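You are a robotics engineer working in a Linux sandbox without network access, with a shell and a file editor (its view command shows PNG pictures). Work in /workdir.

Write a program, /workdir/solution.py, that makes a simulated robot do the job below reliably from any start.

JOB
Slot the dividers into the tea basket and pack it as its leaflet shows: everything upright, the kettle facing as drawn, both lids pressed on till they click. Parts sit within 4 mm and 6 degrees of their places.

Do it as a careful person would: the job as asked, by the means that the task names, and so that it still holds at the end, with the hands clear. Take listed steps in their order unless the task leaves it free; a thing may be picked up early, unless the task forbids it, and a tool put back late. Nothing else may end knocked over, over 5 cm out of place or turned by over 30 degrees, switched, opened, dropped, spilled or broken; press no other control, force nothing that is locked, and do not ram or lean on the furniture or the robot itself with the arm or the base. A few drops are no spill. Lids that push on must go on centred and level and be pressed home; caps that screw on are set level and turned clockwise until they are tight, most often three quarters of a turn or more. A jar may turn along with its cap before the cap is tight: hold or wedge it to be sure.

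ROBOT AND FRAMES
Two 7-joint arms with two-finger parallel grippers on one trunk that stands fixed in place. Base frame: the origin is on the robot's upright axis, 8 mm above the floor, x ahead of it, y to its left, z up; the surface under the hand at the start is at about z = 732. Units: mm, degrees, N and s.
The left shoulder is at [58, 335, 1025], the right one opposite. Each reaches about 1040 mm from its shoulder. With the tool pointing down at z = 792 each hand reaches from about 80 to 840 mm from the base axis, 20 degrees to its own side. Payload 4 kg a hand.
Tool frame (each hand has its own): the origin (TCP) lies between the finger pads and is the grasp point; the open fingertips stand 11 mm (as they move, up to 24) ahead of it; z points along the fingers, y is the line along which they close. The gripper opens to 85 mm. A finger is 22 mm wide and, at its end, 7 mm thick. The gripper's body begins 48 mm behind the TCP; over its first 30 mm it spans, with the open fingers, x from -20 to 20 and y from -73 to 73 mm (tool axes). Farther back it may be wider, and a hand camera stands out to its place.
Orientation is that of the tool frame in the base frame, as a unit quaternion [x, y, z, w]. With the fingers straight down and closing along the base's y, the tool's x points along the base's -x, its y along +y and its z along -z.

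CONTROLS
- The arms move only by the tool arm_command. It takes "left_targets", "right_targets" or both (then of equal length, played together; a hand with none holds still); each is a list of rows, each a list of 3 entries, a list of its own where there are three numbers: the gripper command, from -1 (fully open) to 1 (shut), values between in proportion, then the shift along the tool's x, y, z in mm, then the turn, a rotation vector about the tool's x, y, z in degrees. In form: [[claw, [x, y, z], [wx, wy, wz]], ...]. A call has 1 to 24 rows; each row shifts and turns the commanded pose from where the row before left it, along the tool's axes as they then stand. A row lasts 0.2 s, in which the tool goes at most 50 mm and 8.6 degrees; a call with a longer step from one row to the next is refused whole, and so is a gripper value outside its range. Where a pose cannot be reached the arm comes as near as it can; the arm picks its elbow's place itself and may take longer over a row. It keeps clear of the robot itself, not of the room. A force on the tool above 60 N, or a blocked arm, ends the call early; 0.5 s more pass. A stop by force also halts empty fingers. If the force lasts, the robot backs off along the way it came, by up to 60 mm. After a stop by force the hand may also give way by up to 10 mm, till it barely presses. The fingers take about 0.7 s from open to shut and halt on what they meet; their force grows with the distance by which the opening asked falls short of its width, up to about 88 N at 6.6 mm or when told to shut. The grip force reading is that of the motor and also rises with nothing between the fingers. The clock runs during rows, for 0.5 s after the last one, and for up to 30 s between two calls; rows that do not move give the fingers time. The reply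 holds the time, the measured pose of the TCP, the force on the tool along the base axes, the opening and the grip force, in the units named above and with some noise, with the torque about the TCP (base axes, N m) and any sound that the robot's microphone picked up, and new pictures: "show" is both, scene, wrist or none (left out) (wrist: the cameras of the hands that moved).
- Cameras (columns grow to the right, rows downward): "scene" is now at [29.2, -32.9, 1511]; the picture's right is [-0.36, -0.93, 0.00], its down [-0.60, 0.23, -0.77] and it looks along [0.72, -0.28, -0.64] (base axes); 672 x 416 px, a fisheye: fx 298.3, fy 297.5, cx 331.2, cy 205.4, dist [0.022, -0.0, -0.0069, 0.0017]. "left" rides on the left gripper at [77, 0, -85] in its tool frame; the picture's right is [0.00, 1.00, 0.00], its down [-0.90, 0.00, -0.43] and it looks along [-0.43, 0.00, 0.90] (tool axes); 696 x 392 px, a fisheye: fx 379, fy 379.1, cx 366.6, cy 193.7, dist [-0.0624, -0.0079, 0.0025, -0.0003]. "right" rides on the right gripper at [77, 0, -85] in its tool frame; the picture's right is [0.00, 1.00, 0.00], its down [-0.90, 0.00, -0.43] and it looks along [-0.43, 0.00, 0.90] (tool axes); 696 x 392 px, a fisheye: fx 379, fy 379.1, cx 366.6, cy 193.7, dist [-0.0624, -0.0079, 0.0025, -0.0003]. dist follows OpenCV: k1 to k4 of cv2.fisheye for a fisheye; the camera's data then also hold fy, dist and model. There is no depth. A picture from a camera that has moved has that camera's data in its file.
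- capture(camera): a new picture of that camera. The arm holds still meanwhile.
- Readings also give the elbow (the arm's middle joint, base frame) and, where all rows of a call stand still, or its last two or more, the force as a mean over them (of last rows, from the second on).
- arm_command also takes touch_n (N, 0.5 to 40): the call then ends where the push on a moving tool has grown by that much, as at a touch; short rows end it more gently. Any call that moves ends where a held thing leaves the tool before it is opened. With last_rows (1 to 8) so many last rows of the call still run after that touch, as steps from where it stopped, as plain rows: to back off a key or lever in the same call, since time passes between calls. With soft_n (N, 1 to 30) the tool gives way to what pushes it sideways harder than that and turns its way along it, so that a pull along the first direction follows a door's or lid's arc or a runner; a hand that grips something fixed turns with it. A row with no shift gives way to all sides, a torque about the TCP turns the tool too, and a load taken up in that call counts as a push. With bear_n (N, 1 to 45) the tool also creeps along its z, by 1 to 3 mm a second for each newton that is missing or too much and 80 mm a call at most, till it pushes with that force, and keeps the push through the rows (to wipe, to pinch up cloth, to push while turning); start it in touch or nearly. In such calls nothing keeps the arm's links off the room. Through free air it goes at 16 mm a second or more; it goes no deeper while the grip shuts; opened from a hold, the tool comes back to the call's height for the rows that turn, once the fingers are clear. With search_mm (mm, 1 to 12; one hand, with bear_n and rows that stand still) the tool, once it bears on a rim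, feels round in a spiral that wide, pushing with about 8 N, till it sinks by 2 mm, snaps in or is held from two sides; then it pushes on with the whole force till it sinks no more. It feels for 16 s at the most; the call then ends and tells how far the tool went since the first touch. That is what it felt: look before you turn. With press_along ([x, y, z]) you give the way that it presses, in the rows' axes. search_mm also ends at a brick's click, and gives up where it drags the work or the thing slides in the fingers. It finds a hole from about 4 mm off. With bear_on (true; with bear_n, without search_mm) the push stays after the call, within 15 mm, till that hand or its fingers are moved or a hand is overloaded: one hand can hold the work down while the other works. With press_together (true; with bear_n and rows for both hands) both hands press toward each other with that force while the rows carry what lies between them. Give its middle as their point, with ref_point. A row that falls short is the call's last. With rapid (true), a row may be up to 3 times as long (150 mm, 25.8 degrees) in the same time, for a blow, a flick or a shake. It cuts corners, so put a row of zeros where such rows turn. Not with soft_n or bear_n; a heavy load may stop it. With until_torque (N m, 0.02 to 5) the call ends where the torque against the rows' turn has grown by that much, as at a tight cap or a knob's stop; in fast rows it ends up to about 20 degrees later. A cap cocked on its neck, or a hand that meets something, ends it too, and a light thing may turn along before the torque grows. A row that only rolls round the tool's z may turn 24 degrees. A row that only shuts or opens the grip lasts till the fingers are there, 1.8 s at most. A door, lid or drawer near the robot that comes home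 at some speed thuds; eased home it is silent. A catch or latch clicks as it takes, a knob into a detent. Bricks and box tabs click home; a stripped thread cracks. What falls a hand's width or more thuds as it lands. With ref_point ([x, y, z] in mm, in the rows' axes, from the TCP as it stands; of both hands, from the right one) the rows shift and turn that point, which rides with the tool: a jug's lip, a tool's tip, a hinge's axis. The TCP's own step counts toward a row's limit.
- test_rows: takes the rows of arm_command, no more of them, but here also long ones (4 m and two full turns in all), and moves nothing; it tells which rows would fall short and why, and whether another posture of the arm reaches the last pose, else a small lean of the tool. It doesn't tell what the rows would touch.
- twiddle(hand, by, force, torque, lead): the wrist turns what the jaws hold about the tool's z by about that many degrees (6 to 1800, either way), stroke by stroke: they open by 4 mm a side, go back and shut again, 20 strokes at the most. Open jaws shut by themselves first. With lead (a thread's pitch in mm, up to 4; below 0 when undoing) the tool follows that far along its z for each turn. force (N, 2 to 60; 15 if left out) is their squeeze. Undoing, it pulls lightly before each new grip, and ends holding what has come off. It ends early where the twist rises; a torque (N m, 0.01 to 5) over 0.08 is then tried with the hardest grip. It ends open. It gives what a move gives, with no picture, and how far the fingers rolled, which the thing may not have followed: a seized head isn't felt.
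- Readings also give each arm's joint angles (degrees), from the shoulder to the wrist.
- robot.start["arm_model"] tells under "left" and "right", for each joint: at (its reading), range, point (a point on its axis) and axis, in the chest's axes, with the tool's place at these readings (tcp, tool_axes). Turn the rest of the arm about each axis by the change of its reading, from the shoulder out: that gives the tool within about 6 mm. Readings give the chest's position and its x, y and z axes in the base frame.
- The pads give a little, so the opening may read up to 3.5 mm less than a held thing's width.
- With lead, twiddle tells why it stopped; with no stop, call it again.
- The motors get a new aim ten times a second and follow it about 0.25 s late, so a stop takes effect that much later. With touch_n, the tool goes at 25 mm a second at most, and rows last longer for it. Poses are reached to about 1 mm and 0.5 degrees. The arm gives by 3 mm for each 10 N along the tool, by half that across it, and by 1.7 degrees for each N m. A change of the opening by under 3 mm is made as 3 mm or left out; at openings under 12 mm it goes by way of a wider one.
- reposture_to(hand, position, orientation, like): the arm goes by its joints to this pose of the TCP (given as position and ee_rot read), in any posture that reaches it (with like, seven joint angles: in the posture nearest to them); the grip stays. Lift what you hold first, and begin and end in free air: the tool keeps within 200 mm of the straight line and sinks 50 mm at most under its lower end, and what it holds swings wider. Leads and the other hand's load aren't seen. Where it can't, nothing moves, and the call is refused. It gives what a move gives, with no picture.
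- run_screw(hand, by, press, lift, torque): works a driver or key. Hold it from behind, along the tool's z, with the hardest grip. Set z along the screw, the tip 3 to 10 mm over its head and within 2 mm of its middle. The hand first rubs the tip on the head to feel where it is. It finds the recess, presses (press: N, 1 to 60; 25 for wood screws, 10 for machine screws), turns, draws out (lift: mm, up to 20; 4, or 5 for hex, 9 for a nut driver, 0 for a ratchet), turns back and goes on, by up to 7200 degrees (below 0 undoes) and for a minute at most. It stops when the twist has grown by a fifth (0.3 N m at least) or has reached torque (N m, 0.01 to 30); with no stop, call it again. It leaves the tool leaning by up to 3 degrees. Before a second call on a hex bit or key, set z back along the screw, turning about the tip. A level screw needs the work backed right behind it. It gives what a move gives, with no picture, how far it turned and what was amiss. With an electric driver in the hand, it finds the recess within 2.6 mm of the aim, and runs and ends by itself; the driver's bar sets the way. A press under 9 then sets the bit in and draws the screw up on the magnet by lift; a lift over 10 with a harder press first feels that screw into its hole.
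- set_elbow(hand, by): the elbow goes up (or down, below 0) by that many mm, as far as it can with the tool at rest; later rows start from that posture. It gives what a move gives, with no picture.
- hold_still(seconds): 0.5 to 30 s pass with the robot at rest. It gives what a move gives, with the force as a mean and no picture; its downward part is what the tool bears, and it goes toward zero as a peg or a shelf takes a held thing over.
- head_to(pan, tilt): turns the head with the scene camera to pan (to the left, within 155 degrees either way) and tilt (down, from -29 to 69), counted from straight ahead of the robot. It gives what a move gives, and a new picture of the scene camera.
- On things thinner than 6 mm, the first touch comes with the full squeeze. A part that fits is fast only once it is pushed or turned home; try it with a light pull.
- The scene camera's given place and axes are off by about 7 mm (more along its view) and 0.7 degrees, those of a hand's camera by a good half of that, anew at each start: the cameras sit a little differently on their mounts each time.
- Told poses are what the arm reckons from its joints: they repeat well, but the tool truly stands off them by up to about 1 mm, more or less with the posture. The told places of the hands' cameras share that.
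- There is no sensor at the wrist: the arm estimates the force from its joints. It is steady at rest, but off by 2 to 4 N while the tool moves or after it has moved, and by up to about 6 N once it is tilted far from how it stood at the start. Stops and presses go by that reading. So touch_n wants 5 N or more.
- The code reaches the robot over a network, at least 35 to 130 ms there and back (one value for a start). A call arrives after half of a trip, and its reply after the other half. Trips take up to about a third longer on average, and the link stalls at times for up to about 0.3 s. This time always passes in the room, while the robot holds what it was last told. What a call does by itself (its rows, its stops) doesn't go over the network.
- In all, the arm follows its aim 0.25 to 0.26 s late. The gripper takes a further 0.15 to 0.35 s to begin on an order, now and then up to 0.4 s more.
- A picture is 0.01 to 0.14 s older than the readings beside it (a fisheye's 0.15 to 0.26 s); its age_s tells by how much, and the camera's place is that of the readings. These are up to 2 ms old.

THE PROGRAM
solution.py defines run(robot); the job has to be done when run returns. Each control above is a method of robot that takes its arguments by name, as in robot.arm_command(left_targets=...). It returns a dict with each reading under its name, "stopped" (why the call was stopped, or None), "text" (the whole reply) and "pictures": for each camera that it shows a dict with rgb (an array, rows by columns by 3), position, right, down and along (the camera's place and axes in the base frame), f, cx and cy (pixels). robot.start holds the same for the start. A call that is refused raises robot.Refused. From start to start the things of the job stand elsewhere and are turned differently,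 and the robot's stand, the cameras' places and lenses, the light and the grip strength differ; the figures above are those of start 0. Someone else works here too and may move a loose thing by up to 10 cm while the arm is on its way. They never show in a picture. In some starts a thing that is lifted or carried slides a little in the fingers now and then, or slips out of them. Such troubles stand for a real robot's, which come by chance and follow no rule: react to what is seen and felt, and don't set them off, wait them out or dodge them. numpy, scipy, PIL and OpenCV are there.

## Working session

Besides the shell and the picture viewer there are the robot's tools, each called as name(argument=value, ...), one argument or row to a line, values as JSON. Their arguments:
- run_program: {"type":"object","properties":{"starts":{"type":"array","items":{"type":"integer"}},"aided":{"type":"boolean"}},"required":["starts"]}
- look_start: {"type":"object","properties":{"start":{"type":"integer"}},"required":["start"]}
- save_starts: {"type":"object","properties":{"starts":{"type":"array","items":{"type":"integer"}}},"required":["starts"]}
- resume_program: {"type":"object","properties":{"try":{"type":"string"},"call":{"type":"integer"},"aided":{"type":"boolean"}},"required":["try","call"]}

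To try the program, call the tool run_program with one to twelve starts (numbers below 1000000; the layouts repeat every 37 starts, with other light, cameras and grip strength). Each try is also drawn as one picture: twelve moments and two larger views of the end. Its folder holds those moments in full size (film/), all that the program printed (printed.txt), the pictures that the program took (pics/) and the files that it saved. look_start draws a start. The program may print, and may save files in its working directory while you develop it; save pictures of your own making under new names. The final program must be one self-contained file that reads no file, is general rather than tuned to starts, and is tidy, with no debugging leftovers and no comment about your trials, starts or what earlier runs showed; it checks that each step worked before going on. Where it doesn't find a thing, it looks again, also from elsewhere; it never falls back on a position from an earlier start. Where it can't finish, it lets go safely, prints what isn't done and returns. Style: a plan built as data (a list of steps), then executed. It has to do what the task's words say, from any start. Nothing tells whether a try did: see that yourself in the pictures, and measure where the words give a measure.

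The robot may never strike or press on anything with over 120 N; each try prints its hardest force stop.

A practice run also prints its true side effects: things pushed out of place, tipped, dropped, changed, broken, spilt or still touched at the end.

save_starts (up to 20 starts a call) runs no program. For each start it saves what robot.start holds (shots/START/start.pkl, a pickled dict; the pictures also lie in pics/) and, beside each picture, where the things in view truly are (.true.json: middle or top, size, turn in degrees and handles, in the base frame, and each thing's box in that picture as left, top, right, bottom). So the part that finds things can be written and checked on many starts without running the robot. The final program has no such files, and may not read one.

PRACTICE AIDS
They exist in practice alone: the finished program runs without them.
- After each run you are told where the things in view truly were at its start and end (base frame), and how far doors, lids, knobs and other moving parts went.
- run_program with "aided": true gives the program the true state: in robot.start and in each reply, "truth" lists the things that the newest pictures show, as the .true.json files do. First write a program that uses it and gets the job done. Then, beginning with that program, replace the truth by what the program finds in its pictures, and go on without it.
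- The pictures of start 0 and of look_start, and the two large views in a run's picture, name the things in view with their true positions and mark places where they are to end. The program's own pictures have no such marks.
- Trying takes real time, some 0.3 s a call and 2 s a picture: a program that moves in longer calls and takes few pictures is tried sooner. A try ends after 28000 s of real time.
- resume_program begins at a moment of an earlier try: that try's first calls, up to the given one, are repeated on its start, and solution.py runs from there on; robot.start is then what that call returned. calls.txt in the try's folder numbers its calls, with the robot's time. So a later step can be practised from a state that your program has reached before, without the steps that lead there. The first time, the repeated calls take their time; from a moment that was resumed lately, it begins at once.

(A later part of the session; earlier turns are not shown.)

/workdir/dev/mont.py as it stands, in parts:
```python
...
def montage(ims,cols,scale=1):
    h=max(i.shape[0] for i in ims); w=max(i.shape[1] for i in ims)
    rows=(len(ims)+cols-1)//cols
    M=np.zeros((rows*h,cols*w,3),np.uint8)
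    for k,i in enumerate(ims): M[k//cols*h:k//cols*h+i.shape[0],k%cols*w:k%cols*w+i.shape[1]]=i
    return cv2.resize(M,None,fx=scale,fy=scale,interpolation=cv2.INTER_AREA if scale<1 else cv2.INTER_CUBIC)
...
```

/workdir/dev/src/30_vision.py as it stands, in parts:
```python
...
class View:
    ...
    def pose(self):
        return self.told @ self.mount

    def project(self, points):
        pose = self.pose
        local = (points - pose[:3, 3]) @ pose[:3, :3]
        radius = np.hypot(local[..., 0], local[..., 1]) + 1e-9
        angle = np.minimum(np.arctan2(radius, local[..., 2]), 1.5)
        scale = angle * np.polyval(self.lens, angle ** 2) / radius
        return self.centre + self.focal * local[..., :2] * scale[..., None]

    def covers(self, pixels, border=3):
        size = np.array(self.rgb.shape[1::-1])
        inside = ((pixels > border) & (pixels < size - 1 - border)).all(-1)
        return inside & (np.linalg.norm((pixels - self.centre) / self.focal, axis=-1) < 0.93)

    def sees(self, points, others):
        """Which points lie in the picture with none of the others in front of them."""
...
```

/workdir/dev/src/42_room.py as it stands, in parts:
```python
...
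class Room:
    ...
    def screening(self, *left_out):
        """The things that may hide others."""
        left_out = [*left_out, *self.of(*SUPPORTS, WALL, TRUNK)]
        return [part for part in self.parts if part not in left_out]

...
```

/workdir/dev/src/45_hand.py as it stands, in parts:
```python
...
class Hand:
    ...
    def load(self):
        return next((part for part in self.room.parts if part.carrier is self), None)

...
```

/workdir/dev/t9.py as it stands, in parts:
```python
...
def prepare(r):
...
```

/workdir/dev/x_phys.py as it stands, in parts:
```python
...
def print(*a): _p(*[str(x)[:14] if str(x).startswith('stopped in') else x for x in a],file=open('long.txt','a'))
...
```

```bash
cd /workdir/dev; cat src/45_hand.py src/48_find.py src/50_survey.py src/60_choose.py
```

```text
# ---------------------------------------------------------------- motion

class Hand:
    """One arm with its gripper and camera: moves it and reads it."""

    def __init__(self, robot, name, room):
        start = robot.start
        chest = shift(*start["chest position"])
        chest[:3, :3] = np.transpose(start["chest axes"])
        self.robot, self.name, self.room = robot, name, room
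        self.side = 1 if name == "left" else -1
        self.arm = Arm(start["arm_model"][name], chest)
        self.home = shift(370, 335 * self.side, 1070) @ turn(z=45 * self.side) @ DOWN
        self.mount, self.claw, self.parked, self.heard = np.eye(4), -1.0, False, ""
        self.read(start)
        self.at_rest = self.arm.skeleton(self.angles[None])[0]
        room.hands.append(self)

    def read(self, reply):
        self.pose = shift(*reply[self.name + "_position"])
        self.pose[:3, :3] = Rotation.from_quat(reply[self.name + "_ee_rot"]).as_matrix()
        self.angles = np.array(reply[self.name + "_joint angles"])
        self.gap = float(np.clip(reply[self.name + "_finger_gap"], 0, 85.4))
        self.force = np.array(reply[self.name + "_wrist_force"])
        self.heard += reply["text"]
        return reply

    @property
    def load(self):
        return next((part for part in self.room.parts if part.carrier is self), None)

    def rows(self, rows, **options):
        return self.read(self.robot.arm_command(**{self.name + "_targets": rows}, **options))["stopped"]

    def rest(self, count=1, **options):
        return self.rows([[self.claw, [0, 0, 0], [0, 0, 0]]] * count, **options)

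    def set_gap(self, gap):
        self.claw = float(np.clip(1 - gap / 42.5, -1, 1))
        self.rest()

    def look(self):
        self.rest()
        view = View(self.robot.capture(camera=self.name)["pictures"][self.name], self.mount,
                    [Body(fingers(round(self.gap)), self.pose)])
        view.gap = self.gap
        return view

    def play(self, path, **options):
        """Go through closely spaced poses; returns why the arm stopped early, if it did."""
        for first in range(0, len(path), 24):
            poses = np.array([self.pose, *path[first:first + 24]])
            steps = inv(poses[:-1]) @ poses[1:]
            stopped = self.rows([[self.claw, step[:3, 3].tolist(), rotation_vector(step).tolist()] for step in steps],
                                **options)
            if stopped:
                return stopped
        return None

    def margin(self, angles):
        """Above zero where a posture keeps off the joints' ends, the room and the other arm."""
        return np.minimum(self.arm.slack(angles), self.room.arm_room(self, angles) / 3)

    def strain(self, pose):
        """How awkward a pose is for the arm; infinite if it can't be taken."""
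        postures = self.arm.postures(pose)
        margins = self.margin(postures) if len(postures) else []
        return min((12 / (margin + 2) + rank / 3 for rank, margin in enumerate(margins) if margin > 0), default=np.inf)

    def trace(self, angles, path):
        """How each posture would follow the path: all postures on the way, and how far it gets."""
        track, going = [], np.ones(len(angles), bool)
        reached = np.zeros(len(angles), int)
        least = np.minimum(self.margin(angles), 1) - 1
        for pose in path:
            moved, miss = self.arm.approach(angles, pose, 3)
            going &= (miss < 3) & (np.abs(moved - angles).max(1) < 28) & (self.margin(moved) >= least)
            if not going.any():
                break
            reached += going
            angles = moved
            track.append(angles)
        return track, reached

    def legs(self, path):
        """Split a path into legs, each begun in a posture that can follow it; None if that can't be done."""
        angles, pose, legs = self.angles, self.pose, []
        while len(path):
            others = self.arm.postures(pose)
            starts = np.vstack([angles, others[np.abs(others - angles).max(1) < 100]])
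            margins = np.minimum(self.margin(starts), 0)
            track, reached = self.trace(starts, path)
            best = int(np.argmax(np.where(margins >= margins[0], reached + margins / 10, -np.inf)))
            count = reached[best]
            if count == 0 or len(legs) > 3:
                return None
            legs.append((starts[best] if best else None, path[:count]))
            angles, pose, path = track[count - 1][best], path[count - 1], path[count:]
        return legs

    def swing_elbow(self, angles):
        quaternion = Rotation.from_matrix(self.pose[:3, :3]).as_quat()
        try:
            self.read(self.robot.reposture_to(hand=self.name, position=self.pose[:3, 3].tolist(),
                                              orientation=quaternion.tolist(), like=angles.tolist()))
        except self.robot.Refused as refusal:
            raise Trouble(f"the {self.name} elbow can't be swung clear") from refusal

    def way_to(self, goal):
        """Legs of the lowest clear way to a pose, or None."""
        cloud, load = gripper(round(self.gap)).cloud, self.load
        if load:
            cloud = np.vstack([cloud, apply(load.local, load.shape.cloud)])

        def gaps(poses):
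            return self.room.gaps(swept(poses, cloud), [load])

        wanted = np.minimum(np.minimum(gaps([self.pose]), gaps([goal])), 20) - 2
        for stops, spins in self.routes(goal):
            coarse, fine = (np.vstack([between(a, b, step, 7.5, spin) for a, b, spin in zip(stops, stops[1:], spins)])
                            for step in (42, 20))
            legs = (gaps(fine) >= wanted).all() and self.legs(coarse)
            if legs:
                return legs
        return None

    def routes(self, goal):
        """Stops on ways to a pose, simple and low ones first, with the whole turns to add between them."""
        roll = self.angles[6] - self.arm.signs[6] * yaw_between(self.pose, goal)
        spins = sorted((0, 1, -1), key=lambda spin: abs(roll - self.arm.signs[6] * 360 * spin))[:2]
        levels = max(self.pose[2, 3], goal[2, 3]) + np.array([0, 30, 60, 100, 150, 220])
        for spin in spins:
            yield [self.pose, goal], [spin]
            for z in levels:
                yield [self.pose, at_height(self.pose, z), at_height(goal, z), goal], [0, spin, 0]
        for spin, z in itertools.product(spins, levels[::2]):
            start, end = at_height(self.pose, z), at_height(goal, z)
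            across = shift(*(end - start)[:3, 3])
            yield [self.pose, start, across @ start, end, goal], [0, 0, spin, 0]
            yield [self.pose, start, inv(across) @ end, end, goal], [0, spin, 0, 0]

    def go(self, goal, precise=True):
        """Travel to a pose, with the other arm out of the way."""
        for other in self.room.hands:
            if other is not self and not other.parked:
                other.park()
        self.parked = False
        self.travel(goal)
        if precise:
            self.settle(goal)

    def travel(self, goal):
        legs = self.way_to(goal)
        if not legs and difference(self.pose, self.home)[0] > 20 and difference(goal, self.home)[0] > 20:
            self.travel(self.home)
            legs = self.way_to(goal)
        if not legs:
            raise Trouble(f"the {self.name} hand finds no clear way")
        for posture, path in legs:
            if posture is not None:
                self.swing_elbow(posture)
            stopped = self.play(path)
            if stopped:
                raise Trouble(f"the {self.name} hand was stopped: {stopped}")

    def look_at(self, point, distance, yaw, pitch=22):
        """A picture of a point; the hand leans toward its shoulder if it can't get there otherwise."""
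        hinge = unit(np.cross([0, 0, 1], self.arm.shoulder - point))
        for lean, farther in itertools.product((0, 12, 24, 36), (0, 50)):
            pose = (shift(*point) @ turn(*lean * hinge) @ turn(z=yaw) @ turn(y=180 - pitch)
                    @ shift(z=-distance - farther) @ inv(CAMERA))
            if self.strain(pose) < 4 and self.room.gaps(apply(pose, gripper(round(self.gap)).cloud)).min() > 20:
                self.go(pose, precise=False)
                return self.look()
        return None

    def park(self):
        self.travel(self.home)
        self.parked, self.at_rest = True, self.arm.skeleton(self.angles[None])[0]

    def settle(self, goal):
        """Make up for what a move has left."""
        for _ in range(2):
            distance, angle = difference(self.pose, goal)
            if distance > 0.6 or angle > 0.3:
                self.play(between(self.pose, goal))

    def slide(self, goal, touch=None):
        """Move straight to a pose nearby; returns why the hand stopped short, if it did."""
        step = max(difference(self.pose, goal)[0] / 23, 4 if touch else 20)
        return self.play(between(self.pose, goal, step, 4), **({"touch_n": touch} if touch else {}))


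# ---------------------------------------------------------------- finding things in pictures

Find = namedtuple("Find", "score kind pose")

LEVEL = (4, 4, 0, 0, 0, 4)
LOOSE = (4, 4, 4, 6, 6, 6)
SURE, LIKELY = 0.72, 0.45


def spaced(low, high, step):
    """The middles of equal stretches, none longer than step, that fill a range."""
    ends = np.linspace(low, high, int(np.ceil((high - low) / step)) + 1)
    return (ends[1:] + ends[:-1]) / 2


def laid(shape, pose, point):
    """The pose moved so that the shape's middle is over the point and its lowest corner level with it."""
    body = Body(shape, pose)
    return shift(*point - np.r_[middle(body)[:2], heights(body)[0]]) @ pose


def search(shape, poses, views, reach, spread, others=(), reaches=(8, 3, 1.5), keep=3):
    """The best fits of a shape that start within reach of one of the poses, as (match, pose)."""
    starts = []
    for _, pose in sorted((scan(Body(shape, pose), views, reach) for pose in poses), key=lambda found: -found[0]):
        if len(starts) < keep and all(np.any(np.array(difference(pose, start)) > (12, 20)) for start in starts):
            starts.append(pose)
    return sorted((fit(Body(shape, pose), views, spread, others, reaches=reaches) for pose in starts),
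                  key=lambda found: -found[0])


def yaws(symmetry):
    return [turn(z=yaw) for yaw in np.arange(0, 360 / symmetry, 15)]


def stances(kind, room, stage):
    """Poses from which to seek a kind of thing: stage 0 stands on the board, 1 beside it or on its edge, 2 lies."""
    board, basket = room.of(BOARD)[0].pose, room.of(BASKET)[0].pose
    xs, ys = spaced(-430, 430, 80), spaced(-160, 160, 80)
    on_board = [board @ shift(x, y) for x in xs for y in ys]
    on_board = [spot for spot in on_board if (np.abs((inv(basket) @ spot)[:2, 3]) > (125, 80)).any()]
    beside = [board @ shift(x, y, -10) for x in [*xs, 470, 550] for y in [-200, *ys, 200] if x > 430 or abs(y) > 160]
    inside = [basket @ shift(x, y, FLOOR) for x in spaced(-120, 120, 80) for y in (-40, 40)]
    edges = ([board @ shift(x, 160 * side, -10) @ turn(z=90 * side) for x in xs for side in (1, -1)]
             + [board @ shift(430, y, -10) for y in ys])
    if stage == 0 and kind in DIVIDERS:
        return [board @ shift(x, 0, STAND_FLOOR) @ turn(z=90) for x in xs[:3]]
    upright, lying = yaws(kind.symmetry), [yaw @ rest for yaw in yaws(1) for rest in kind.rests]
    choices = [[(on_board, upright)], [(beside + inside, upright), (edges, [turn(y=16) @ yaw for yaw in upright])],
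               [(beside + on_board + inside, lying)]]
    return [laid(kind.shape, spot @ attitude, spot[:3, 3])
            for spots, attitudes in choices[stage] for spot in spots for attitude in attitudes]


def overlaps(body, others):
    points = apply(body.pose, body.shape.cloud)
    return any(np.mean(other.shape.distance(apply(inv(other.pose), points)) < -2) > 0.04 for other in others)


def rate(kind, pose, views, room, others):
    """How surely a thing of this kind is at this pose: about 1 for certain, 0 where it can't be."""
    body = Body(kind.shape, pose)
    if kind.hue and np.linalg.norm(hue(body, views, others) - kind.hue) > 0.36 or overlaps(body, others):
        return 0.0
    return match(body, views, others) / kind.clarity


def settled(kind, pose, views, room, others):
    """The pose refitted flat on what is under it, if it is nearly so."""
    body = Body(kind.shape, pose)
    centre = middle(body)
    ground = room.ground(centre)
    for rest in (np.eye(4), *kind.rests):
        for spin in alike(kind):
            down, wanted = pose[2, :3], (rest @ spin)[2, :3]
            if down @ wanted > np.cos(np.radians(6)) and abs(heights(body)[0] - ground) < 5:
                flat = pose @ turn(*np.degrees(np.cross(wanted, down)))
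                return fit(Body(kind.shape, laid(kind.shape, flat, np.r_[centre[:2], ground])), views, LEVEL, others,
                           reaches=(3, 1.5))[1]
    return pose


def seek(kind, poses, views, room, keep=4):
    """Finds of a kind of thing that start from these poses, best first."""
    others, finds = room.screening(), []
    for _, pose in search(kind.shape, poses, views, 44, LEVEL if kind in DIVIDERS else LOOSE, others, keep=keep):
        pose = settled(kind, pose, views, room, others)
        finds.append(Find(rate(kind, pose, views, room, others), kind, pose))
    return sorted(finds, key=lambda find: -find.score)


# ---------------------------------------------------------------- finding things

# Where each hand looks, in the board's frame (x to the robot's right, y away from it), and from which side.
SURVEY = [("left", -100, -130, 0), ("left", -340, -60, 0), ("left", -310, 40, 70),
          ("right", 120, -140, 0), ("right", 330, -150, 0), ("right", 300, 80, 0),
          ("right", 460, 90, -20), ("right", 450, -20, -80)]


class Surveyor:
    """Fills the room with what the cameras show."""

    def __init__(self, robot, room):
        self.robot, self.room = robot, room
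        self.hands = {hand.name: hand for hand in room.hands}
        self.basket = self.board = None

    def overview(self):
        """The basket and the furniture, roughly, from the head's camera."""
        for pan, tilt_down in ((0, 55), (-15, 50), (15, 60)):
            view = View(self.robot.head_to(pan=pan, tilt=tilt_down)["pictures"]["scene"], np.eye(4))
            view.blot_out([])
            poses = [shift(x, y, 745) @ turn(z=yaw) for x in spaced(350, 850, 100) for y in spaced(-300, 300, 100)
                     for yaw in range(-180, 0, 6)]
            score, basket = search(BASKET.shape, poses, [view], 52, (5, 5, 8, 0, 0, 3), reaches=(12, 6, 3))[0]
            if score > 0.33:
                break
        else:
            raise Trouble("the basket is not to be seen")
        self.basket = self.room.add(BASKET, basket)
        self.room.add(BASKET_FLOOR, basket, self.basket)
        view.blot_out([self.basket])

        def best(kind, poses, reach, spread):
            return search(kind.shape, poses, [view], reach, spread, [self.basket], (12, 6, 3))[0][1]

        board = best(BOARD, [shift(x, y, 0) @ shift(*basket[:3, 3]) @ turn(z=yaw) for x in (-100, 0, 100)
                             for y in (-100, 0, 100) for yaw in range(-130, -50, 2)], 52, (5, 5, 0, 0, 0, 1))
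        self.board = self.room.add(BOARD, board)
        self.room.add(TABLE, board, self.board)
        view.blot_out([self.basket, self.board])
        self.room.of(WALL)[0].set(best(WALL, [board @ shift(x) @ turn(z=yaw) for x in spaced(520, 720, 40)
                                              for yaw in range(-6, 7, 2)], 20, (4, 4, 0, 0, 0, 1)), self.board)
        self.room.add(LEAFLET, best(LEAFLET, [board @ shift(x, y, -10) @ turn(z=yaw) for x in spaced(0, 320, 80)
                                              for y in (220, 300) for yaw in range(-12, 13, 3)],
                                    40, (5, 5, 0, 0, 0, 2)), self.board)

    def calibrate(self, hand):
        """Find a hand camera's error by looking at the basket from three sides."""
        views = [hand.look_at(middle(self.basket), 280, yaw * hand.side) for yaw in (180, 90, 10)]
        views = [view for view in views if view]
        self.basket.set(self.seek_basket(views[-1:], 30, range(-4, 5, 2)))
        self.basket.set(calibrate(hand.mount, self.basket, views, ()))
        return views

    def seek_basket(self, views, reach, yaws):
        for view in views:
            view.blot_out([])
        offsets = spaced(-reach, reach, 60)
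        poses = [shift(x, y) @ self.basket.pose @ turn(z=yaw) for x in offsets for y in offsets for yaw in yaws]
        return search(BASKET.shape, poses, views, 32, (4, 4, 0, 0, 0, 2))[0][1]

    def survey(self, name):
        hand, views = self.hands[name], []
        for x, y, yaw in (spot[1:] for spot in SURVEY if spot[0] == name):
            views.append(hand.look_at(apply(self.board.pose, np.array([x, y, 30])), 330,
                                      yaw + heading(self.board.pose) + 90))
        return [view for view in views if view]

    def get_bearings(self):
        for hand in self.hands.values():
            hand.park()
        self.overview()
        rough = self.basket.pose
        views = self.calibrate(self.hands["left"])
        self.board.set(self.basket.pose @ inv(rough) @ self.board.pose)
        views += self.survey("left") + self.calibrate(self.hands["right"]) + self.survey("right")
        return views


# ---------------------------------------------------------------- choosing grasps

Move = namedtuple("Move", "cost hand part grasp goal")

HOVER = 60
RELEASE = 8


def opening(width, play):
    return round(min(max(width + play, 15), 85))


def tightness(room, part, tool, width, play=RELEASE):
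    """How closely the gripper passes other things on its way in and out; infinite where it would touch."""
    way = [tool @ shift(z=-back) for back in (0, HOVER / 3, 2 * HOVER / 3, HOVER)]
    points = np.vstack([swept(way, gripper(opening(width, play)).cloud), apply(tool, fingers(round(width)).cloud)])
    gaps = room.gaps(points, [part])
    return np.sum(6 / gaps - 6 / FAR) if gaps.min() > 1.2 else np.inf


def efforts(room, part, tool, width):
    """What it costs each hand to take or leave a part with the tool at this pose."""
    lean = 180 - tilt(tool)
    cost = (lean / 35) ** 2 + tightness(room, part, tool, width) if lean < 67 else np.inf
    if cost == np.inf:
        return [cost] * len(room.hands)
    return [cost + max(hand.strain(tool), hand.strain(shift(z=1.5 * HOVER) @ tool)) for hand in room.hands]


def best_move(room, part, holds, goals, limit=40):
    """The easiest way to bring a part to one of the goals in one grasp, or None."""
    best, turns = None, alike(part.kind)
    ends = [goal @ spin for goal in goals for spin in turns]
    for hold in sorted(holds, key=lambda hold: hold.cost):
        if hold.cost >= limit:
            break
        takes = np.array([efforts(room, part, part.pose @ spin @ hold.pose, hold.width) for spin in turns])
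        if hold.cost + takes.min() >= limit:
            continue
        leaves = np.array([efforts(room, part, end @ hold.pose, hold.width) for end in ends])
        twists = np.abs([[yaw_between(part.pose @ spin, end) for end in ends] for spin in turns])
        costs = hold.cost + takes[:, None] + leaves + twists[..., None] / 300
        i, j, k = np.unravel_index(costs.argmin(), costs.shape)
        if costs[i, j, k] < limit:
            limit = costs[i, j, k]
            best = Move(limit, room.hands[k], part, hold._replace(pose=turns[i] @ hold.pose), ends[j] @ inv(turns[i]))
    return best
```

```bash
cd /workdir/dev; cat x_log.py x_phys.py x_survey.py x_e1.py dbg.py t9.py build.sh sub.py; cat summ.txt | head -60
```

```text
import pickle, time
LOG=[]
_look=Hand.look
_vinit=View.__init__
def vinit(self,picture,mount,screens=()):
    _vinit(self,picture,mount,screens); self.picture=picture
View.__init__=vinit
def look(self):
    v=_look(self); v.index=len(LOG); LOG.append(dict(hand=self.name,picture=v.picture,tool=self.pose,gap=self.gap,mount=self.mount.copy(),truth=TRUTH[0])); return v
Hand.look=look
def ps(p): return '(%.1f %.1f %.1f y%.1f t%.1f)'%(*p[:3,3],heading(p),tilt(p))
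TRUTH=[None]
class Spy:
    def __init__(s,r): s.r=r
    def __getattr__(s,n):
        a=getattr(s.r,n)
        if n not in('capture','head_to','arm_command','hold_still','reposture_to'): return a
        def f(**k):
            r=a(**k); CALLS[0]+=1
            if n in('capture','head_to'): TRUTH[0]=r.get('truth')
            if n=='head_to': SCENES.append(r['pictures']['scene'])
            return r
        return f
CALLS=[0]; SCENES=[]
import json
def seed_from_truth(S,truth):
    room=S.room; names={'plain white divider':WHITE,'notched blue divider':BLUE,'short yellow divider':YELLOW,'small travel kettle':KETTLE,'small tea glass':GLASS,'small fluted cup':CUP,'square sugar tub':TUB,'blue tissue pack':TISSUES,'black kettle lid':KETTLE_LID,'pink tub lid':PINK_LID,'divider stand':STAND}
    z0=S.basket.pose[2,3]
    for t in truth:
        k=names.get(t['name'])
        if not k: continue
        p=shift(*t['centre'][:2],z0+(6 if k in(WHITE,BLUE,YELLOW) else 0))@turn(z=t['yaw']+(90 if k is STAND else 0))
        if k is KETTLE: p=p@shift(y=16.5)
        room.add(k,p)
def tr(r,name,near):
    c=[t for t in r.get('truth',[]) if name in t['name']]
    if not c: return None
    t=min(c,key=lambda t:np.linalg.norm(np.array(t['centre'])-near[:3,3])); return t['centre'],t['yaw'],t['tilt'],t['foot_top_z']
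def run(robot):
    try: run2(Spy(robot))
    except Trouble as e: _p('TROUBLE',e)
    finally: pickle.dump(dict(log=LOG,fits=FITS,scene=SCENES,parts=PARTS),open('log.pkl','wb'))
FITS=[]; PARTS=[]; _p=print
def print(*a): _p(*[str(x)[:14] if str(x).startswith('stopped in') else x for x in a],file=open('long.txt','a'))
def run2(robot):
    room=Room(); H=[Hand(robot,n,room) for n in ('left','right')]
    S=Surveyor(robot,room)
    views=S.get_bearings()
    seed_from_truth(S,robot.head_to(pan=0,tilt=55)['truth'])
    for p in room.of(WHITE,BLUE,YELLOW,KETTLE,GLASS,CUP,TUB,TISSUES,KETTLE_LID,PINK_LID):
        s,q=fit(p,views,LEVEL,room.screening(p),reaches=(3,1.5)); p.set(q)
    done={}; PARTS.extend((p.kind.name,p.pose) for p in room.parts)
    def note(tag,p,v,s): FITS.append((tag,p.kind.name,p.pose,v.index,s))
    for step in PLAN:
        t0=time.time()
        on=S.basket if step.on is BASKET else room.of(step.on)[0]
        parts=[p for p in room.of(step.kind) if p.carrier is None]
        moves=[best_move(room,p,p.kind.top_grasps,[on.pose@step.place]) for p in parts]
        m=min([m for m in moves if m],key=lambda m:m.cost)
        hand,part,g=m.hand,m.part,m.grasp; rel=inv(on.pose)@m.goal
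        print(step.kind.name,hand.name,'cost %.1f'%m.cost,'t%.1f'%(time.time()-t0),ps(part.pose@g.pose),ps(m.goal@g.pose))
        hand.set_gap(85)
        hand.go(part.pose@g.pose@shift(z=-HOVER))
        v=hand.look(); s,q=fit(part,[v],LEVEL,room.screening(part)); d=difference(q,part.pose); part.set(q); note('hover',part,v,s)
        if s<0.25: raise Trouble('moved %.2f'%s)
        tool=part.pose@g.pose
        play=min((20,14,RELEASE),key=lambda play:tightness(room,part,tool,g.width,play)+20/play)
        hand.set_gap(opening(g.width,play)); hand.settle(tool@shift(z=-HOVER))
        st=hand.slide(tool,touch=8); hand.settle(tool)
        hand.set_gap(g.width-part.kind.squeeze)
        r=robot.hold_still(seconds=0.5); hand.read(r); f0=hand.force
        print('  pick s%.2f d%.1f/%.1f'%(s,*d),st,'gap',hand.gap,'grip',r[hand.name+'_finger_force'],'F',hand.force)
        part.set(part.pose,hand); loc0=part.local
        st=hand.slide(shift(z=HOVER)@hand.pose)
        v=hand.look(); s,q=fit(part,[v],(3,1,3,2,5,2),[],hand.pose); note('lift',part,v,s); l=inv(hand.pose)@q
        e=l@inv(loc0)
        print('  lift s%.2f'%s,st,np.round(l[:3,3]-loc0[:3,3],1),np.round(rotation_vector(e),1),'F',hand.force,'gap',hand.gap)
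        top=max(heights(p)[1] for p in room.parts if p is S.basket or p in done.values())
        up=max(top+15-(on.pose@rel)[2,3],40)
        hand.go(shift(z=up)@on.pose@rel@inv(part.local))
        loc0=part.local
        v=hand.look(); s,q=fit(part,[v],(3,1,3,2,5,2),[],hand.pose); l=inv(hand.pose)@q; note('over',part,v,s)
        s2,q=fit(on,[v],LEVEL,room.screening(on)); d=difference(q,on.pose); on.set(q,on.carrier); note('carrier',on,v,s2)
        print('  over s%.2f'%s,np.round(l[:3,3]-loc0[:3,3],1),np.round(rotation_vector(l@inv(loc0)),1),'on s%.2f d%.1f/%.1f'%(s2,*d))
        if s2<0.35: raise Trouble('carrier moved')
        tool=on.pose@rel@inv(part.local)
        hand.settle(shift(z=up)@tool); f0=hand.force; hand.heard=''
        st=hand.slide(shift(z=4)@tool,touch=8); 
        if not st: st=hand.slide(shift(z=-4)@tool,touch=6)
        print('  down',st,np.round(hand.pose[:3,3]-tool[:3,3],1),'dF',hand.force-f0)
        if step.clicks:
            hand.heard=''
            st=hand.rest(10,bear_n=45)
            print('  press',st,np.round(hand.pose[:3,3]-tool[:3,3],1),'dF',hand.force-f0,'click' in hand.heard,hand.heard[:300])
            hand.slide(shift(z=(hand.force-f0)[2]*0.3)@hand.pose)
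        part.set(part.pose,on); done[len(done)]=part
        hand.set_gap(opening(g.width,RELEASE))
        hand.slide(hand.pose@shift(z=-HOVER)); hand.set_gap(85)
        v=hand.look(); s,q=fit(part,[v],(3,3,3,2,2,2),room.screening(part)); note('after',part,v,s)
        print('  after s%.2f'%s,ps(inv(on.pose)@q),'call',CALLS[0],'t',round(time.time()-t0))
    for h in H: h.park()
def run(robot):
    t=time.time(); robot=Spy(robot)
    room=Room(); H=[Hand(robot,n,room) for n in ('left','right')]
    S=Surveyor(robot,room)
    try: views=S.get_bearings()
    except Trouble as e: print('TROUBLE',e); views=[]
    pickle.dump(dict(log=LOG,scene=SCENES,truth=robot.start.get('truth'),parts=[(p.kind.name,p.pose) for p in room.parts],mounts={h.name:h.mount for h in H}),open('log.pkl','wb'))
    print(len(views),ps(S.basket.pose),round(time.time()-t))
import pickle
def run(robot):
    room=Room(); H=[Hand(robot,n,room) for n in ('left','right')]; h=H[0]
    D=pickle.load(open('/workdir/runs/011_start4/log.pkl','rb')); K={k.name:k for k in globals().values() if isinstance(k,Kind)}
    for n,p in D['parts']:
        if n in('basket','board','wall','leaflet','kettle','kettle lid','table'): room.add(K[n],p)
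    for e in D['log']: {x.name:x for x in H}[e['hand']].mount=e['mount']
    k=room.of(KETTLE)[0]; lid=room.of(KETTLE_LID)[0]
    g=shift(39.3,0,111)@turn(y=-16.5)@turn(z=-90)@DOWN@shift(z=10-fingertip(3))
    def tru(tag,name='kettle'):
        v=h.look(); t=[t for t in TRUTH[0] if t['name'].endswith(name)]; print(tag,h.gap,np.round(h.force,1),[(x['centre'],x['yaw'],x['tilt'],x['foot_top_z']) for x in t]); return v
    for x in H: x.robot=Spy(robot)
    h.set_gap(30); h.go(k.pose@g@shift(z=-60)); tru('hover')
    print(h.slide(k.pose@g,touch=8)); h.settle(k.pose@g); h.set_gap(-5); tru('grip')
    k.set(k.pose,h); p=k.pose; h.slide(shift(z=60)@h.pose); tru('lift')
    goal=room.of(BASKET)[0].pose; goal=shift(-5,-3)@goal@PLAN[-2].place
    h.go(shift(z=110)@goal@g); tru('over'); print(h.slide(shift(z=-1)@goal@g,touch=8)); tru('down')
    k.set(k.pose); h.set_gap(15); h.slide(h.pose@shift(z=-60)); h.set_gap(85); tru('after'); print(goal[:3,3])
    g=KETTLE_LID.top_grasps[0].pose; lid.set(shift(*lid.pose[:3,3])@turn(z=200)); h.set_gap(40)
    h.go(lid.pose@g@shift(z=-60)); tru('lid','lid'); h.slide(lid.pose@g,touch=8); h.set_gap(0); lid.set(lid.pose,h); h.slide(shift(z=60)@h.pose)
    h.set_gap(0); t=shift(*k.pose[:3,3])@shift(z=112)@turn(z=200)@g
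    h.go(shift(z=40)@t); tru('lid over','lid'); print(h.slide(shift(z=-3)@t,touch=6),h.pose[:3,3]-t[:3,3]); p0=h.pose.copy(); f0=h.force
    for i in range(18):
        e=inv(h.pose)@p0
        r=robot.arm_command(left_targets=[[h.claw,[0.8*e[0,3],0.8*e[1,3],2.5],(0.5*rotation_vector(e)).tolist()]]); h.read(r)
        print(i,np.round(h.pose[:3,3]-p0[:3,3],1),np.round(h.force-f0),r.get('heard',''), r['stopped'] or '')
        if (h.force-f0)[2]>50 or r['stopped'] or r.get('heard'): break
    h.slide(shift(z=2)@p0); h.set_gap(40); h.slide(h.pose@shift(z=-60)); tru('end','lid'); tru('end')
    pickle.dump(dict(log=LOG),open('log.pkl','wb'))
import pickle,time,glob,sys,os,json
def load_src(*pre):
    return ''.join(open(f).read() for f in sorted(glob.glob('/workdir/dev/src/*.py')) if not pre or os.path.basename(f)[:2] in pre)
sys.path.insert(0,'/workdir/dev')
from mont import montage
import numpy as np,cv2
np.set_printoptions(linewidth=200,suppress=True,precision=2)
def overlay(view,bodies,scale=2,others=(),crop=True,size=None,rot=True,gain=1.0):
    im=view.raw[...,::-1].copy() if hasattr(view,'raw') else view.rgb[...,::-1].astype(np.uint8)
    P=[view.edges_of(b,[o for o in others if o is not b])[1] for b in bodies]
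    A=np.vstack(P)
    if crop and len(A):
        c=(A.min(0)+A.max(0))/2; r=(A.max(0)-A.min(0)).max()/2+12
        size=size or 400; scale=size/(2*r); o=c-r; W=H=size
    else: o=np.zeros(2); W,H=int(im.shape[1]*scale),int(im.shape[0]*scale)
    M=np.array([[scale,0,-o[0]*scale],[0,scale,-o[1]*scale]])
    out=cv2.convertScaleAbs(cv2.warpAffine(im,M,(W,H),flags=cv2.INTER_CUBIC),alpha=gain)
    for k,p in enumerate(P):
        for u in (p-o)*scale: cv2.circle(out,(int(u[0]*8),int(u[1]*8)),7,[(0,0,255),(0,255,0),(0,255,255),(255,0,255)][k%4],-1,cv2.LINE_AA,3)
    return out[::-1,::-1].copy() if rot else out
def setup(g):
    exec(load_src(),g)
    exec('''
def ps(p): return '(%.1f %.1f %.1f y%.1f t%.1f)'%(*p[:3,3],heading(p),tilt(p))
KINDS={k.name:k for k in list(globals().values()) if isinstance(k,Kind)}
def mkview(e,mount=None):
    v=View(e['picture'],e['mount'] if mount is None else mount,[Body(fingers(round(e['gap'])),e['tool'])]); v.gap=e['gap']; v.raw=e['picture']['rgb']; v.tool=e['tool']; v.hand=e['hand']; return v
def mkviews(D):
    last={e['hand']:e['mount'] for e in D['log']}; last.update(D.get('mounts',{}))
    return [mkview(e,last[e['hand']].copy()) for e in D['log']]
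''',g)
def label(im,t): cv2.putText(im,t,(4,16),0,0.5,(0,255,255),1,cv2.LINE_AA); return im
NAMES={'plain white divider':'white divider','notched blue divider':'blue divider','short yellow divider':'yellow divider','small travel kettle':'kettle','small tea glass':'glass','small fluted cup':'cup','square sugar tub':'sugar tub','blue tissue pack':'tissue pack','black kettle lid':'kettle lid','pink tub lid':'pink lid','purple tea basket':'basket','wooden packing board':'board','divider stand':'divider stand','tea basket leaflet':'leaflet'}
def first_truth(D,n=14):
    T=[]
    for e in D['log'][:n]:
        for t in e.get('truth') or []:
            if t['name'] in NAMES and not any(t['name']==u['name'] and np.linalg.norm(np.subtract(t['centre'],u['centre']))<5 for u in T): T.append(dict(t,kind=NAMES[t['name']]))
    return T
from dbg import *
setup(globals())
import collections
def prepare(r):
    D=pickle.load(open(r+'/log.pkl','rb')); T=first_truth(D); D['log']=D['log'][:14]; V=mkviews(D); P=dict(D['parts'][::-1])
    for hn in('left','right'):
        vs=[v for v in V if v.hand==hn]; m=np.eye(4)
        for v in vs: v.mount=m
        q=calibrate(m,Body(BASKET.shape,P['basket']),vs[:3],())
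    room=Room(); b=room.add(BASKET,q); room.add(BASKET_FLOOR,q,b)
    bd=room.add(BOARD,fit(Body(BOARD.shape,at_height(P['board'],q[2,3])),V,(5,5,0,0,0,1),[b])[1]); room.add(TABLE,bd.pose,bd)
    room.add(LEAFLET,fit(Body(LEAFLET.shape,P['leaflet']),V,(10,10,0,0,0,2),[b],reaches=(20,8,3))[1])
    return D,T,V,room
def err(f,T):
    c=middle(Body(f.kind.shape,f.pose)); t=min(T,key=lambda t:np.linalg.norm(t['centre']-c)+99*(t['kind']=='board'))
    d=np.linalg.norm(t['centre']-c)
    return ('ok%.0f/%.0f'%(d,tilt(f.pose)-t['tilt']) if t['kind']==f.kind.name and d<12 else 'X'+(t['kind'][:4] if d<30 else ''))
if __name__=='__main__':
  for r in sys.argv[1:]:
    D,T,V,room=prepare('/workdir/runs/'+r); t0=time.time()
    missing=[s.kind for s in PLAN]; print(r)
    for stage in range(3):
        for v in V: v.blot_out(room.screening())
        finds=[]
        for k in dict.fromkeys(missing):
            F=seek(k,stances(k,room,stage),V,room); finds+=F
            if F: print('  %d %s:'%(stage,k.name[:10]),*['%.2f%s'%(f.score,err(f,T)) for f in F if f.score>0.35 or err(f,T)[0]=='o'],end=';')
        for f in sorted(finds,key=lambda f:-f.score):
            if f.kind in missing and f.score>0.3 and rate(f.kind,f.pose,V,room,room.screening())>SURE: room.add(f.kind,f.pose); missing.remove(f.kind)
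        print(' t%.0f'%(time.time()-t0))
        if not missing: break
    if missing: print('  MISSING',[k.name for k in missing])
#!/bin/bash
cd /workdir/dev; cat src/*.py "$@" > ../solution.py; python -m py_compile ../solution.py && wc -l ../solution.py
def sub(f,a,b,n=1):
    f=f if f.startswith('/') else '/workdir/dev/'+f
    s=open(f).read(); assert s.count(a)==n,(f,a,s.count(a)); open(f,'w').write(s.replace(a,b))
== 0 board [598.0, -14.0, 736.0] -80.0 [860.0, 320.0, 10.0]
   purple tea basket        [635.0, -23.0, 770.0] rel [15. 35.] [336.0, 200.0, 56.0] yaw 0.0 tilt 0 [ 0. 57.]
   small fluted cup         [683.0, -523.0, 758.0] rel [516.  -5.] [56.0, 56.0, 66.0] yaw 86.0 tilt 89 [-24.  57.]
   small fluted cup         [660.0, -334.0, 775.0] rel [326.   5.] [56.0, 56.0, 66.0] yaw -19.0 tilt 0 [ 0. 67.]
   short yellow divider     [525.0, 392.0, 769.0] rel [-413.   -1.] [141.0, 3.0, 44.0] yaw 90.0 tilt 0 [ 6. 50.]
   notched blue divider     [531.0, 359.0, 769.0] rel [-379.   -1.] [193.0, 3.0, 44.0] yaw 90.0 tilt 0 [ 6. 50.]
   short yellow divider     [537.0, 325.0, 769.0] rel [-344.   -1.] [141.0, 3.0, 44.0] yaw 90.0 tilt 0 [ 6. 50.]
   plain white divider      [543.0, 292.0, 769.0] rel [-311.   -1.] [193.0, 3.0, 44.0] yaw 90.0 tilt 0 [ 6. 50.]
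   small tea glass          [746.0, -266.0, 784.0] rel [274. 102.] [56.0, 56.0, 84.0] yaw -114.0 tilt 0 [ 0. 85.]
   small tea glass          [769.0, -349.0, 784.0] rel [360. 110.] [56.0, 56.0, 84.0] yaw -180.0 tilt 0 [ 0. 85.]
   small travel kettle      [615.0, 221.0, 802.0] rel [-228.   58.] [102.0, 160.0, 121.0] yaw 0.0 tilt 0 [  0. 122.]
   black kettle lid         [413.0, 195.0, 757.0] rel [-238. -146.] [77.0, 77.0, 32.0] yaw -180.0 tilt 0 [ 0. 32.]
   pink tub lid             [478.0, -321.0, 745.0] rel [ 281. -171.] [56.0, 56.0, 13.0] yaw -82.0 tilt 14 [-10.  18.]
   blue tissue pack         [434.0, -132.0, 777.0] rel [  88. -182.] [52.0, 28.0, 80.0] yaw 59.0 tilt 14 [-10.  82.]
   divider stand            [534.0, 342.0, 750.0] rel [-362.   -1.] [126.0, 80.0, 18.0] yaw 0.0 tilt 0 [ 0. 18.]
   square sugar tub         [532.0, -462.0, 771.0] rel [ 430. -143.] [49.0, 49.0, 60.0] yaw 38.0 tilt 0 [ 0. 61.]
== 1 board [510.0, 32.0, 745.0] -77.0 [860.0, 320.0, 10.0]
   purple tea basket        [547.0, 26.0, 778.0] rel [14. 35.] [336.0, 200.0, 56.0] yaw 0.0 tilt 0 [ 0. 57.]
   small fluted cup         [611.0, -231.0, 783.0] rel [279.  39.] [56.0, 56.0, 66.0] yaw 89.0 tilt 0 [ 0. 66.]
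   small fluted cup         [613.0, -342.0, 783.0] rel [388.  16.] [56.0, 56.0, 66.0] yaw 121.0 tilt 0 [ 0. 66.]
   short yellow divider     [414.0, 434.0, 778.0] rel [-413.   -3.] [141.0, 3.0, 44.0] yaw 90.0 tilt 0 [ 6. 50.]
   notched blue divider     [422.0, 401.0, 778.0] rel [-379.   -3.] [193.0, 3.0, 44.0] yaw 90.0 tilt 0 [ 6. 50.]
   short yellow divider     [430.0, 368.0, 778.0] rel [-345.   -2.] [141.0, 3.0, 44.0] yaw 90.0 tilt 0 [ 6. 50.]
   plain white divider      [438.0, 335.0, 778.0] rel [-311.   -2.] [193.0, 3.0, 44.0] yaw 90.0 tilt 0 [ 6. 50.]
   small tea glass          [690.0, -170.0, 792.0] rel [237. 130.] [56.0, 56.0, 84.0] yaw 82.0 tilt 0 [ 0. 85.]
   small tea glass          [701.0, -292.0, 792.0] rel [359. 113.] [56.0, 56.0, 84.0] yaw -180.0 tilt 0 [ 0. 85.]
   small travel kettle      [514.0, 268.0, 811.0] rel [-229.   57.] [102.0, 160.0, 121.0] yaw 0.0 tilt 0 [  0. 121.]
   black kettle lid         [364.0, 213.0, 766.0] rel [-209. -102.] [77.0, 77.0, 32.0] yaw -180.0 tilt 0 [ 0. 32.]
   pink tub lid             [472.0, -326.0, 757.0] rel [ 340. -118.] [56.0, 56.0, 13.0] yaw 90.0 tilt 0 [ 0. 13.]
   blue tissue pack         [381.0, -8.0, 790.0] rel [  10. -135.] [52.0, 28.0, 80.0] yaw 65.0 tilt 0 [ 0. 80.]
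   divider stand            [426.0, 384.0, 759.0] rel [-362.   -3.] [126.0, 80.0, 18.0] yaw 0.0 tilt 0 [ 0. 18.]
   square sugar tub         [441.0, -209.0, 780.0] rel [ 219. -121.] [49.0, 49.0, 60.0] yaw 10.0 tilt 0 [ 0. 60.]
== 2 board [473.0, -6.0, 748.0] -81.0 [860.0, 320.0, 10.0]
   purple tea basket        [510.0, -15.0, 781.0] rel [15. 35.] [336.0, 200.0, 56.0] yaw 0.0 tilt 0 [ 0. 56.]
   small fluted cup         [513.0, -238.0, 786.0] rel [235.   3.] [56.0, 56.0, 66.0] yaw 144.0 tilt 0 [ 0. 66.]
   small fluted cup         [557.0, -327.0, 786.0] rel [330.  33.] [56.0, 56.0, 66.0] yaw 11.0 tilt 0 [ 0. 66.]
   short yellow divider     [409.0, 402.0, 781.0] rel [-413.    1.] [141.0, 3.0, 44.0] yaw 90.0 tilt 0 [ 6. 50.]
   notched blue divider     [414.0, 369.0, 781.0] rel [-380.    0.] [193.0, 3.0, 44.0] yaw 90.0 tilt 0 [ 6. 50.]
   short yellow divider     [419.0, 335.0, 781.0] rel [-345.    0.] [141.0, 3.0, 44.0] yaw 90.0 tilt 0 [ 6. 50.]
   plain white divider      [424.0, 302.0, 781.0] rel [-312.   -0.] [193.0, 3.0, 44.0] yaw 90.0 tilt 0 [ 6. 50.]
   small tea glass          [638.0, -215.0, 795.0] rel [232. 130.] [56.0, 56.0, 84.0] yaw 171.0 tilt 0 [ 0. 84.]
   small tea glass          [638.0, -344.0, 795.0] rel [360. 110.] [56.0, 56.0, 84.0] yaw -180.0 tilt 0 [ 0. 84.]
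   small travel kettle      [496.0, 229.0, 814.0] rel [-229.   59.] [102.0, 160.0, 121.0] yaw 0.0 tilt 0 [  0. 121.]
   tea basket leaflet       [807.0, -106.0, 876.0] rel [151. 314.] [420.0, 193.0, 265.0] yaw -3.0 tilt 0 [-10. 255.]
   black kettle lid         [327.0, -22.0, 769.0] rel [  -7. -147.] [77.0, 77.0, 32.0] yaw 15.0 tilt 0 [ 0. 32.]
   pink tub lid             [621.0, -443.0, 755.0] rel [455.  78.] [56.0, 56.0, 13.0] yaw -121.0 tilt 10 [-11.  15.]
   blue tissue pack         [303.0, 128.0, 793.0] rel [-159. -147.] [52.0, 28.0, 80.0] yaw 48.0 tilt 0 [ 0. 80.]
   square sugar tub         [374.0, -286.0, 783.0] rel [ 261. -142.] [49.0, 49.0, 60.0] yaw -30.0 tilt 0 [ 0. 60.]
== 3 board [541.0, 16.0, 748.0] -101.0 [860.0, 320.0, 10.0]
   purple tea basket        [597.0, -20.0, 781.0] rel [25. 62.] [336.0, 200.0, 56.0] yaw 2.0 tilt 0 [ 0. 56.]
   small fluted cup         [516.0, -293.0, 786.0] rel [308.  34.] [56.0, 56.0, 66.0] yaw -13.0 tilt 0 [ 0. 66.]
   small fluted cup         [460.0, -404.0, 786.0] rel [428.   1.] [56.0, 56.0, 66.0] yaw -11.0 tilt 0 [ 0. 66.]
   short yellow divider     [622.0, 421.0, 781.0] rel [-413.    2.] [141.0, 3.0, 44.0] yaw 90.0 tilt 0 [ 6. 50.]
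   notched blue divider     [616.0, 388.0, 781.0] rel [-379.    3.] [193.0, 3.0, 44.0] yaw 90.0 tilt 0 [ 6. 50.]
   short yellow divider     [609.0, 354.0, 781.0] rel [-345.    2.] [141.0, 3.0, 44.0] yaw 90.0 tilt 0 [ 6. 50.]
   plain white divider      [602.0, 321.0, 781.0] rel [-311.    2.] [193.0, 3.0, 44.0] yaw 90.0 tilt 0 [ 6. 50.]
   small tea glass          [609.0, -266.0, 795.0] rel [264. 121.] [56.0, 56.0, 84.0] yaw 57.0 tilt 0 [ 0. 84.]
   small tea glass          [662.0, -371.0, 780.0] rel [357. 193.] [56.0, 56.0, 84.0] yaw -133.0 tilt 62 [-26.  80.]
   small travel kettle      [644.0, 228.0, 814.0] rel [-228.   61.] [102.0, 160.0, 121.0] yaw 0.0 tilt 0 [  0. 121.]
   tea basket leaflet       [843.0, -229.0, 876.0] rel [183. 343.] [420.0, 193.0, 265.0] yaw -7.0 tilt 0 [-10. 255.]
```

```bash
cd /workdir/dev; cat t10.py t8.py mont.py; python - <<'E'
import pickle
D=pickle.load(open('/workdir/runs/015_start5/log.pkl','rb'))
for t in D['log'][9]['truth'][:40]:
    if 'glass' in t['name']: print(t)
E
ls /workdir/shots | tr '\n' ' '; ls /workdir/runs | tr '\n' ' '
```

```text
from t9 import *
ims=[]
for r in ('015_start3','015_start8','015_start10'):
    D,T,V,room=prepare('/workdir/runs/'+r)
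    t=[t for t in T if t['kind']=='glass' and t['tilt']>30][0]; c=np.array(t['centre']); bd=room.of(BOARD)[0].pose
    poses=[]
    for yaw in range(0,360,12):
        q=turn(z=yaw)@turn(y=t['tilt']); poses.append(shift(*c)@q@shift(z=-42))
    for v in V: v.blot_out([])
    s,q=search(GLASS.shape,poses,V,4,LOOSE)[0]; print(r,t['tilt'],t['foot_top_z'],'%.2f'%s,apply(inv(bd),c).round(),(inv(bd)@q)[:3,2],(inv(bd)@room.of(LEAFLET)[0].pose)[:3,3].round())
    b=Body(GLASS.shape,q); vs=sorted(V,key=lambda v:-v.edges_of(b,v.screens).weights.sum())[:2]
    for v in vs:
        a=overlay(v,[b],size=380); e=Body(Shape([Skin(GLASS.shape.corners.reshape(2,-1,3))]),q)
        import dbg; c0=cv2.circle; cv2.circle=lambda *a:None; ims.append(label(overlay(v,[b],size=380),'%.2f'%match(b,[v]))); cv2.circle=c0; ims.append(a)
cv2.imwrite('/workdir/v/a.png',montage(ims,4,1))
from dbg import *
setup(globals())
H={}
for r in sorted(glob.glob('/workdir/runs/015_*'))+['/workdir/runs/011_start1','/workdir/runs/011_start4']:
    D=pickle.load(open(r+'/log.pkl','rb')); T=first_truth(D); D['log']=D['log'][:14]; V=mkviews(D); P=dict(D['parts'][::-1]); o=[r[-7:]]
    tb=[t for t in T if t['kind']=='basket'][0]; cal=[]
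    for hn in('left','right'):
        vs=[v for v in V if v.hand==hn]; m=np.eye(4)
        for v in vs: v.mount=m
        q=calibrate(m,Body(BASKET.shape,shift(2,-2,3)@P['basket']),vs[:3],()); cal+=vs[:3]
        o.append(np.r_[q[:3,3]-tb['centre']+[0,0,28.3]].round(1).tolist()); o.append('%.2f'%min(match(Body(BASKET.shape,q),[v]) for v in vs[:3]))
    b=Body(BASKET.shape,q)
    o.append('ribs %.2f %.2f'%tuple(match(Body(RIBS,q@turn(z=a)),cal,[b]) for a in(0,180)))
    tt=[t for t in T if t['kind']=='board'][0]; s,bq=fit(Body(BOARD.shape,at_height(P['board'],q[2,3])),V,(5,5,0,0,0,1),[b]); o.append(('board %.2f'%s,(bq[:2,3]-tt['centre'][:2]).round(1).tolist()))
    s,lq=fit(Body(LEAFLET.shape,P['leaflet']),V,(10,10,0,0,0,2),[b],reaches=(20,8,3)); o.append('leaf %.2f %.0f'%(s,difference(lq,P['leaflet'])[0]))
    s,wq=fit(Body(WALL.shape,P['wall']),V,(8,0,0,0,0,2),[b],axes=bq,reaches=(16,6,3)); l=inv(bq)@wq; o.append('wall %.2f %.0f u%.0f y%.0f'%(s,(inv(P['wall'])@wq)[0,3],l[0,3],heading(l)))
    print(*o)
    B=[(t['kind'],Body(KINDS[t['kind']].shape,shift(*t['centre'][:2],t['foot_top_z'][0])@turn(z=t['yaw'])@shift(y=16.5*(t['kind']=='kettle')))) for t in T if t['tilt']<2 and t['kind'] not in('board','leaflet','divider stand')]
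    for n,x in B: H.setdefault(n,[]).append(np.r_[hue(x,V,[b] if n!='basket' else [])])
for n in H: print(n,np.min(H[n],0),np.median(H[n],0),np.max(H[n],0))
import sys,pickle,cv2,numpy as np
def montage(ims,cols,scale=1):
    h=max(i.shape[0] for i in ims); w=max(i.shape[1] for i in ims)
    rows=(len(ims)+cols-1)//cols
    M=np.zeros((rows*h,cols*w,3),np.uint8)
    for k,i in enumerate(ims): M[k//cols*h:k//cols*h+i.shape[0],k%cols*w:k%cols*w+i.shape[1]]=i
    return cv2.resize(M,None,fx=scale,fy=scale,interpolation=cv2.INTER_AREA if scale<1 else cv2.INTER_CUBIC)
if __name__=='__main__':
    ims=[]
    for s in sys.argv[3:]:
        d=pickle.load(open(f'shots/{s}/start.pkl','rb'))
        im=d['pictures'][sys.argv[2]]['rgb'][...,::-1].copy()
        cv2.putText(im,s,(5,25),0,0.9,(0,255,255),2); ims.append(im)
    cv2.imwrite(sys.argv[1],montage(ims,3))
{'name': 'small tea glass', 'centre': [781.0, -193.0, 783.0], 'size': [56.0, 56.0, 84.0], 'yaw': -173.0, 'tilt': 0, 'foot_top_z': [741.0, 825.0]}
{'name': 'small tea glass', 'centre': [843.0, -443.0, 755.0], 'size': [56.0, 56.0, 84.0], 'yaw': 3.0, 'tilt': 85, 'foot_top_z': [712.0, 798.0]}
0 1 10 11 12 13 14 15 16 17 19 2 20 21 22 23 24 25 26 27 28 29 3 30 31 32 33 34 35 36 4 5 55 6 7 8 9 002_start1 004_start7 005_start0 005_start3 005_start5 005_start8 006_start15 007_start7 008_start7 009_start11 009_start7 010_start1 011_start1 011_start35 011_start4 012_start1 013_start1 014_start4 015_start0 015_start10 015_start14 015_start23 015_start27 015_start3 015_start31 015_start5 015_start6 015_start8 
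```

```bash
cd /workdir/dev; cat > t11.py <<'E'
from t9 import *
ims=[]; G={}
for r in ('015_start5','015_start8','015_start23','015_start31'):
    D,T,V,room=prepare('/workdir/runs/'+r)
    t=[t for t in T if t['kind']=='glass' and t['tilt']>30][0]; c=np.array(t['centre'])
    vs=[v for v in V if v.sees(c[None],v.screens+room.screening())[0] and v.covers(v.project(c),40)]
    vs=sorted(vs,key=lambda v:np.linalg.norm(v.pose[:3,3]-c))[:3]
    for v in vs:
        u=v.project(c); s=300/150; M=np.array([[s,0,150-u[0]*s],[0,s,150-u[1]*s]])
        im=cv2.warpAffine(v.raw[...,::-1],M,(300,300),flags=cv2.INTER_CUBIC)[::-1,::-1].astype(float)
        m=np.median(im,(0,1)); ims.append(np.uint8(np.clip((im-m)*2.5+128,0,255)))
cv2.imwrite('/workdir/v/a.png',montage(ims,4,1))
E
python t11.py
```

```text
(no output)
```

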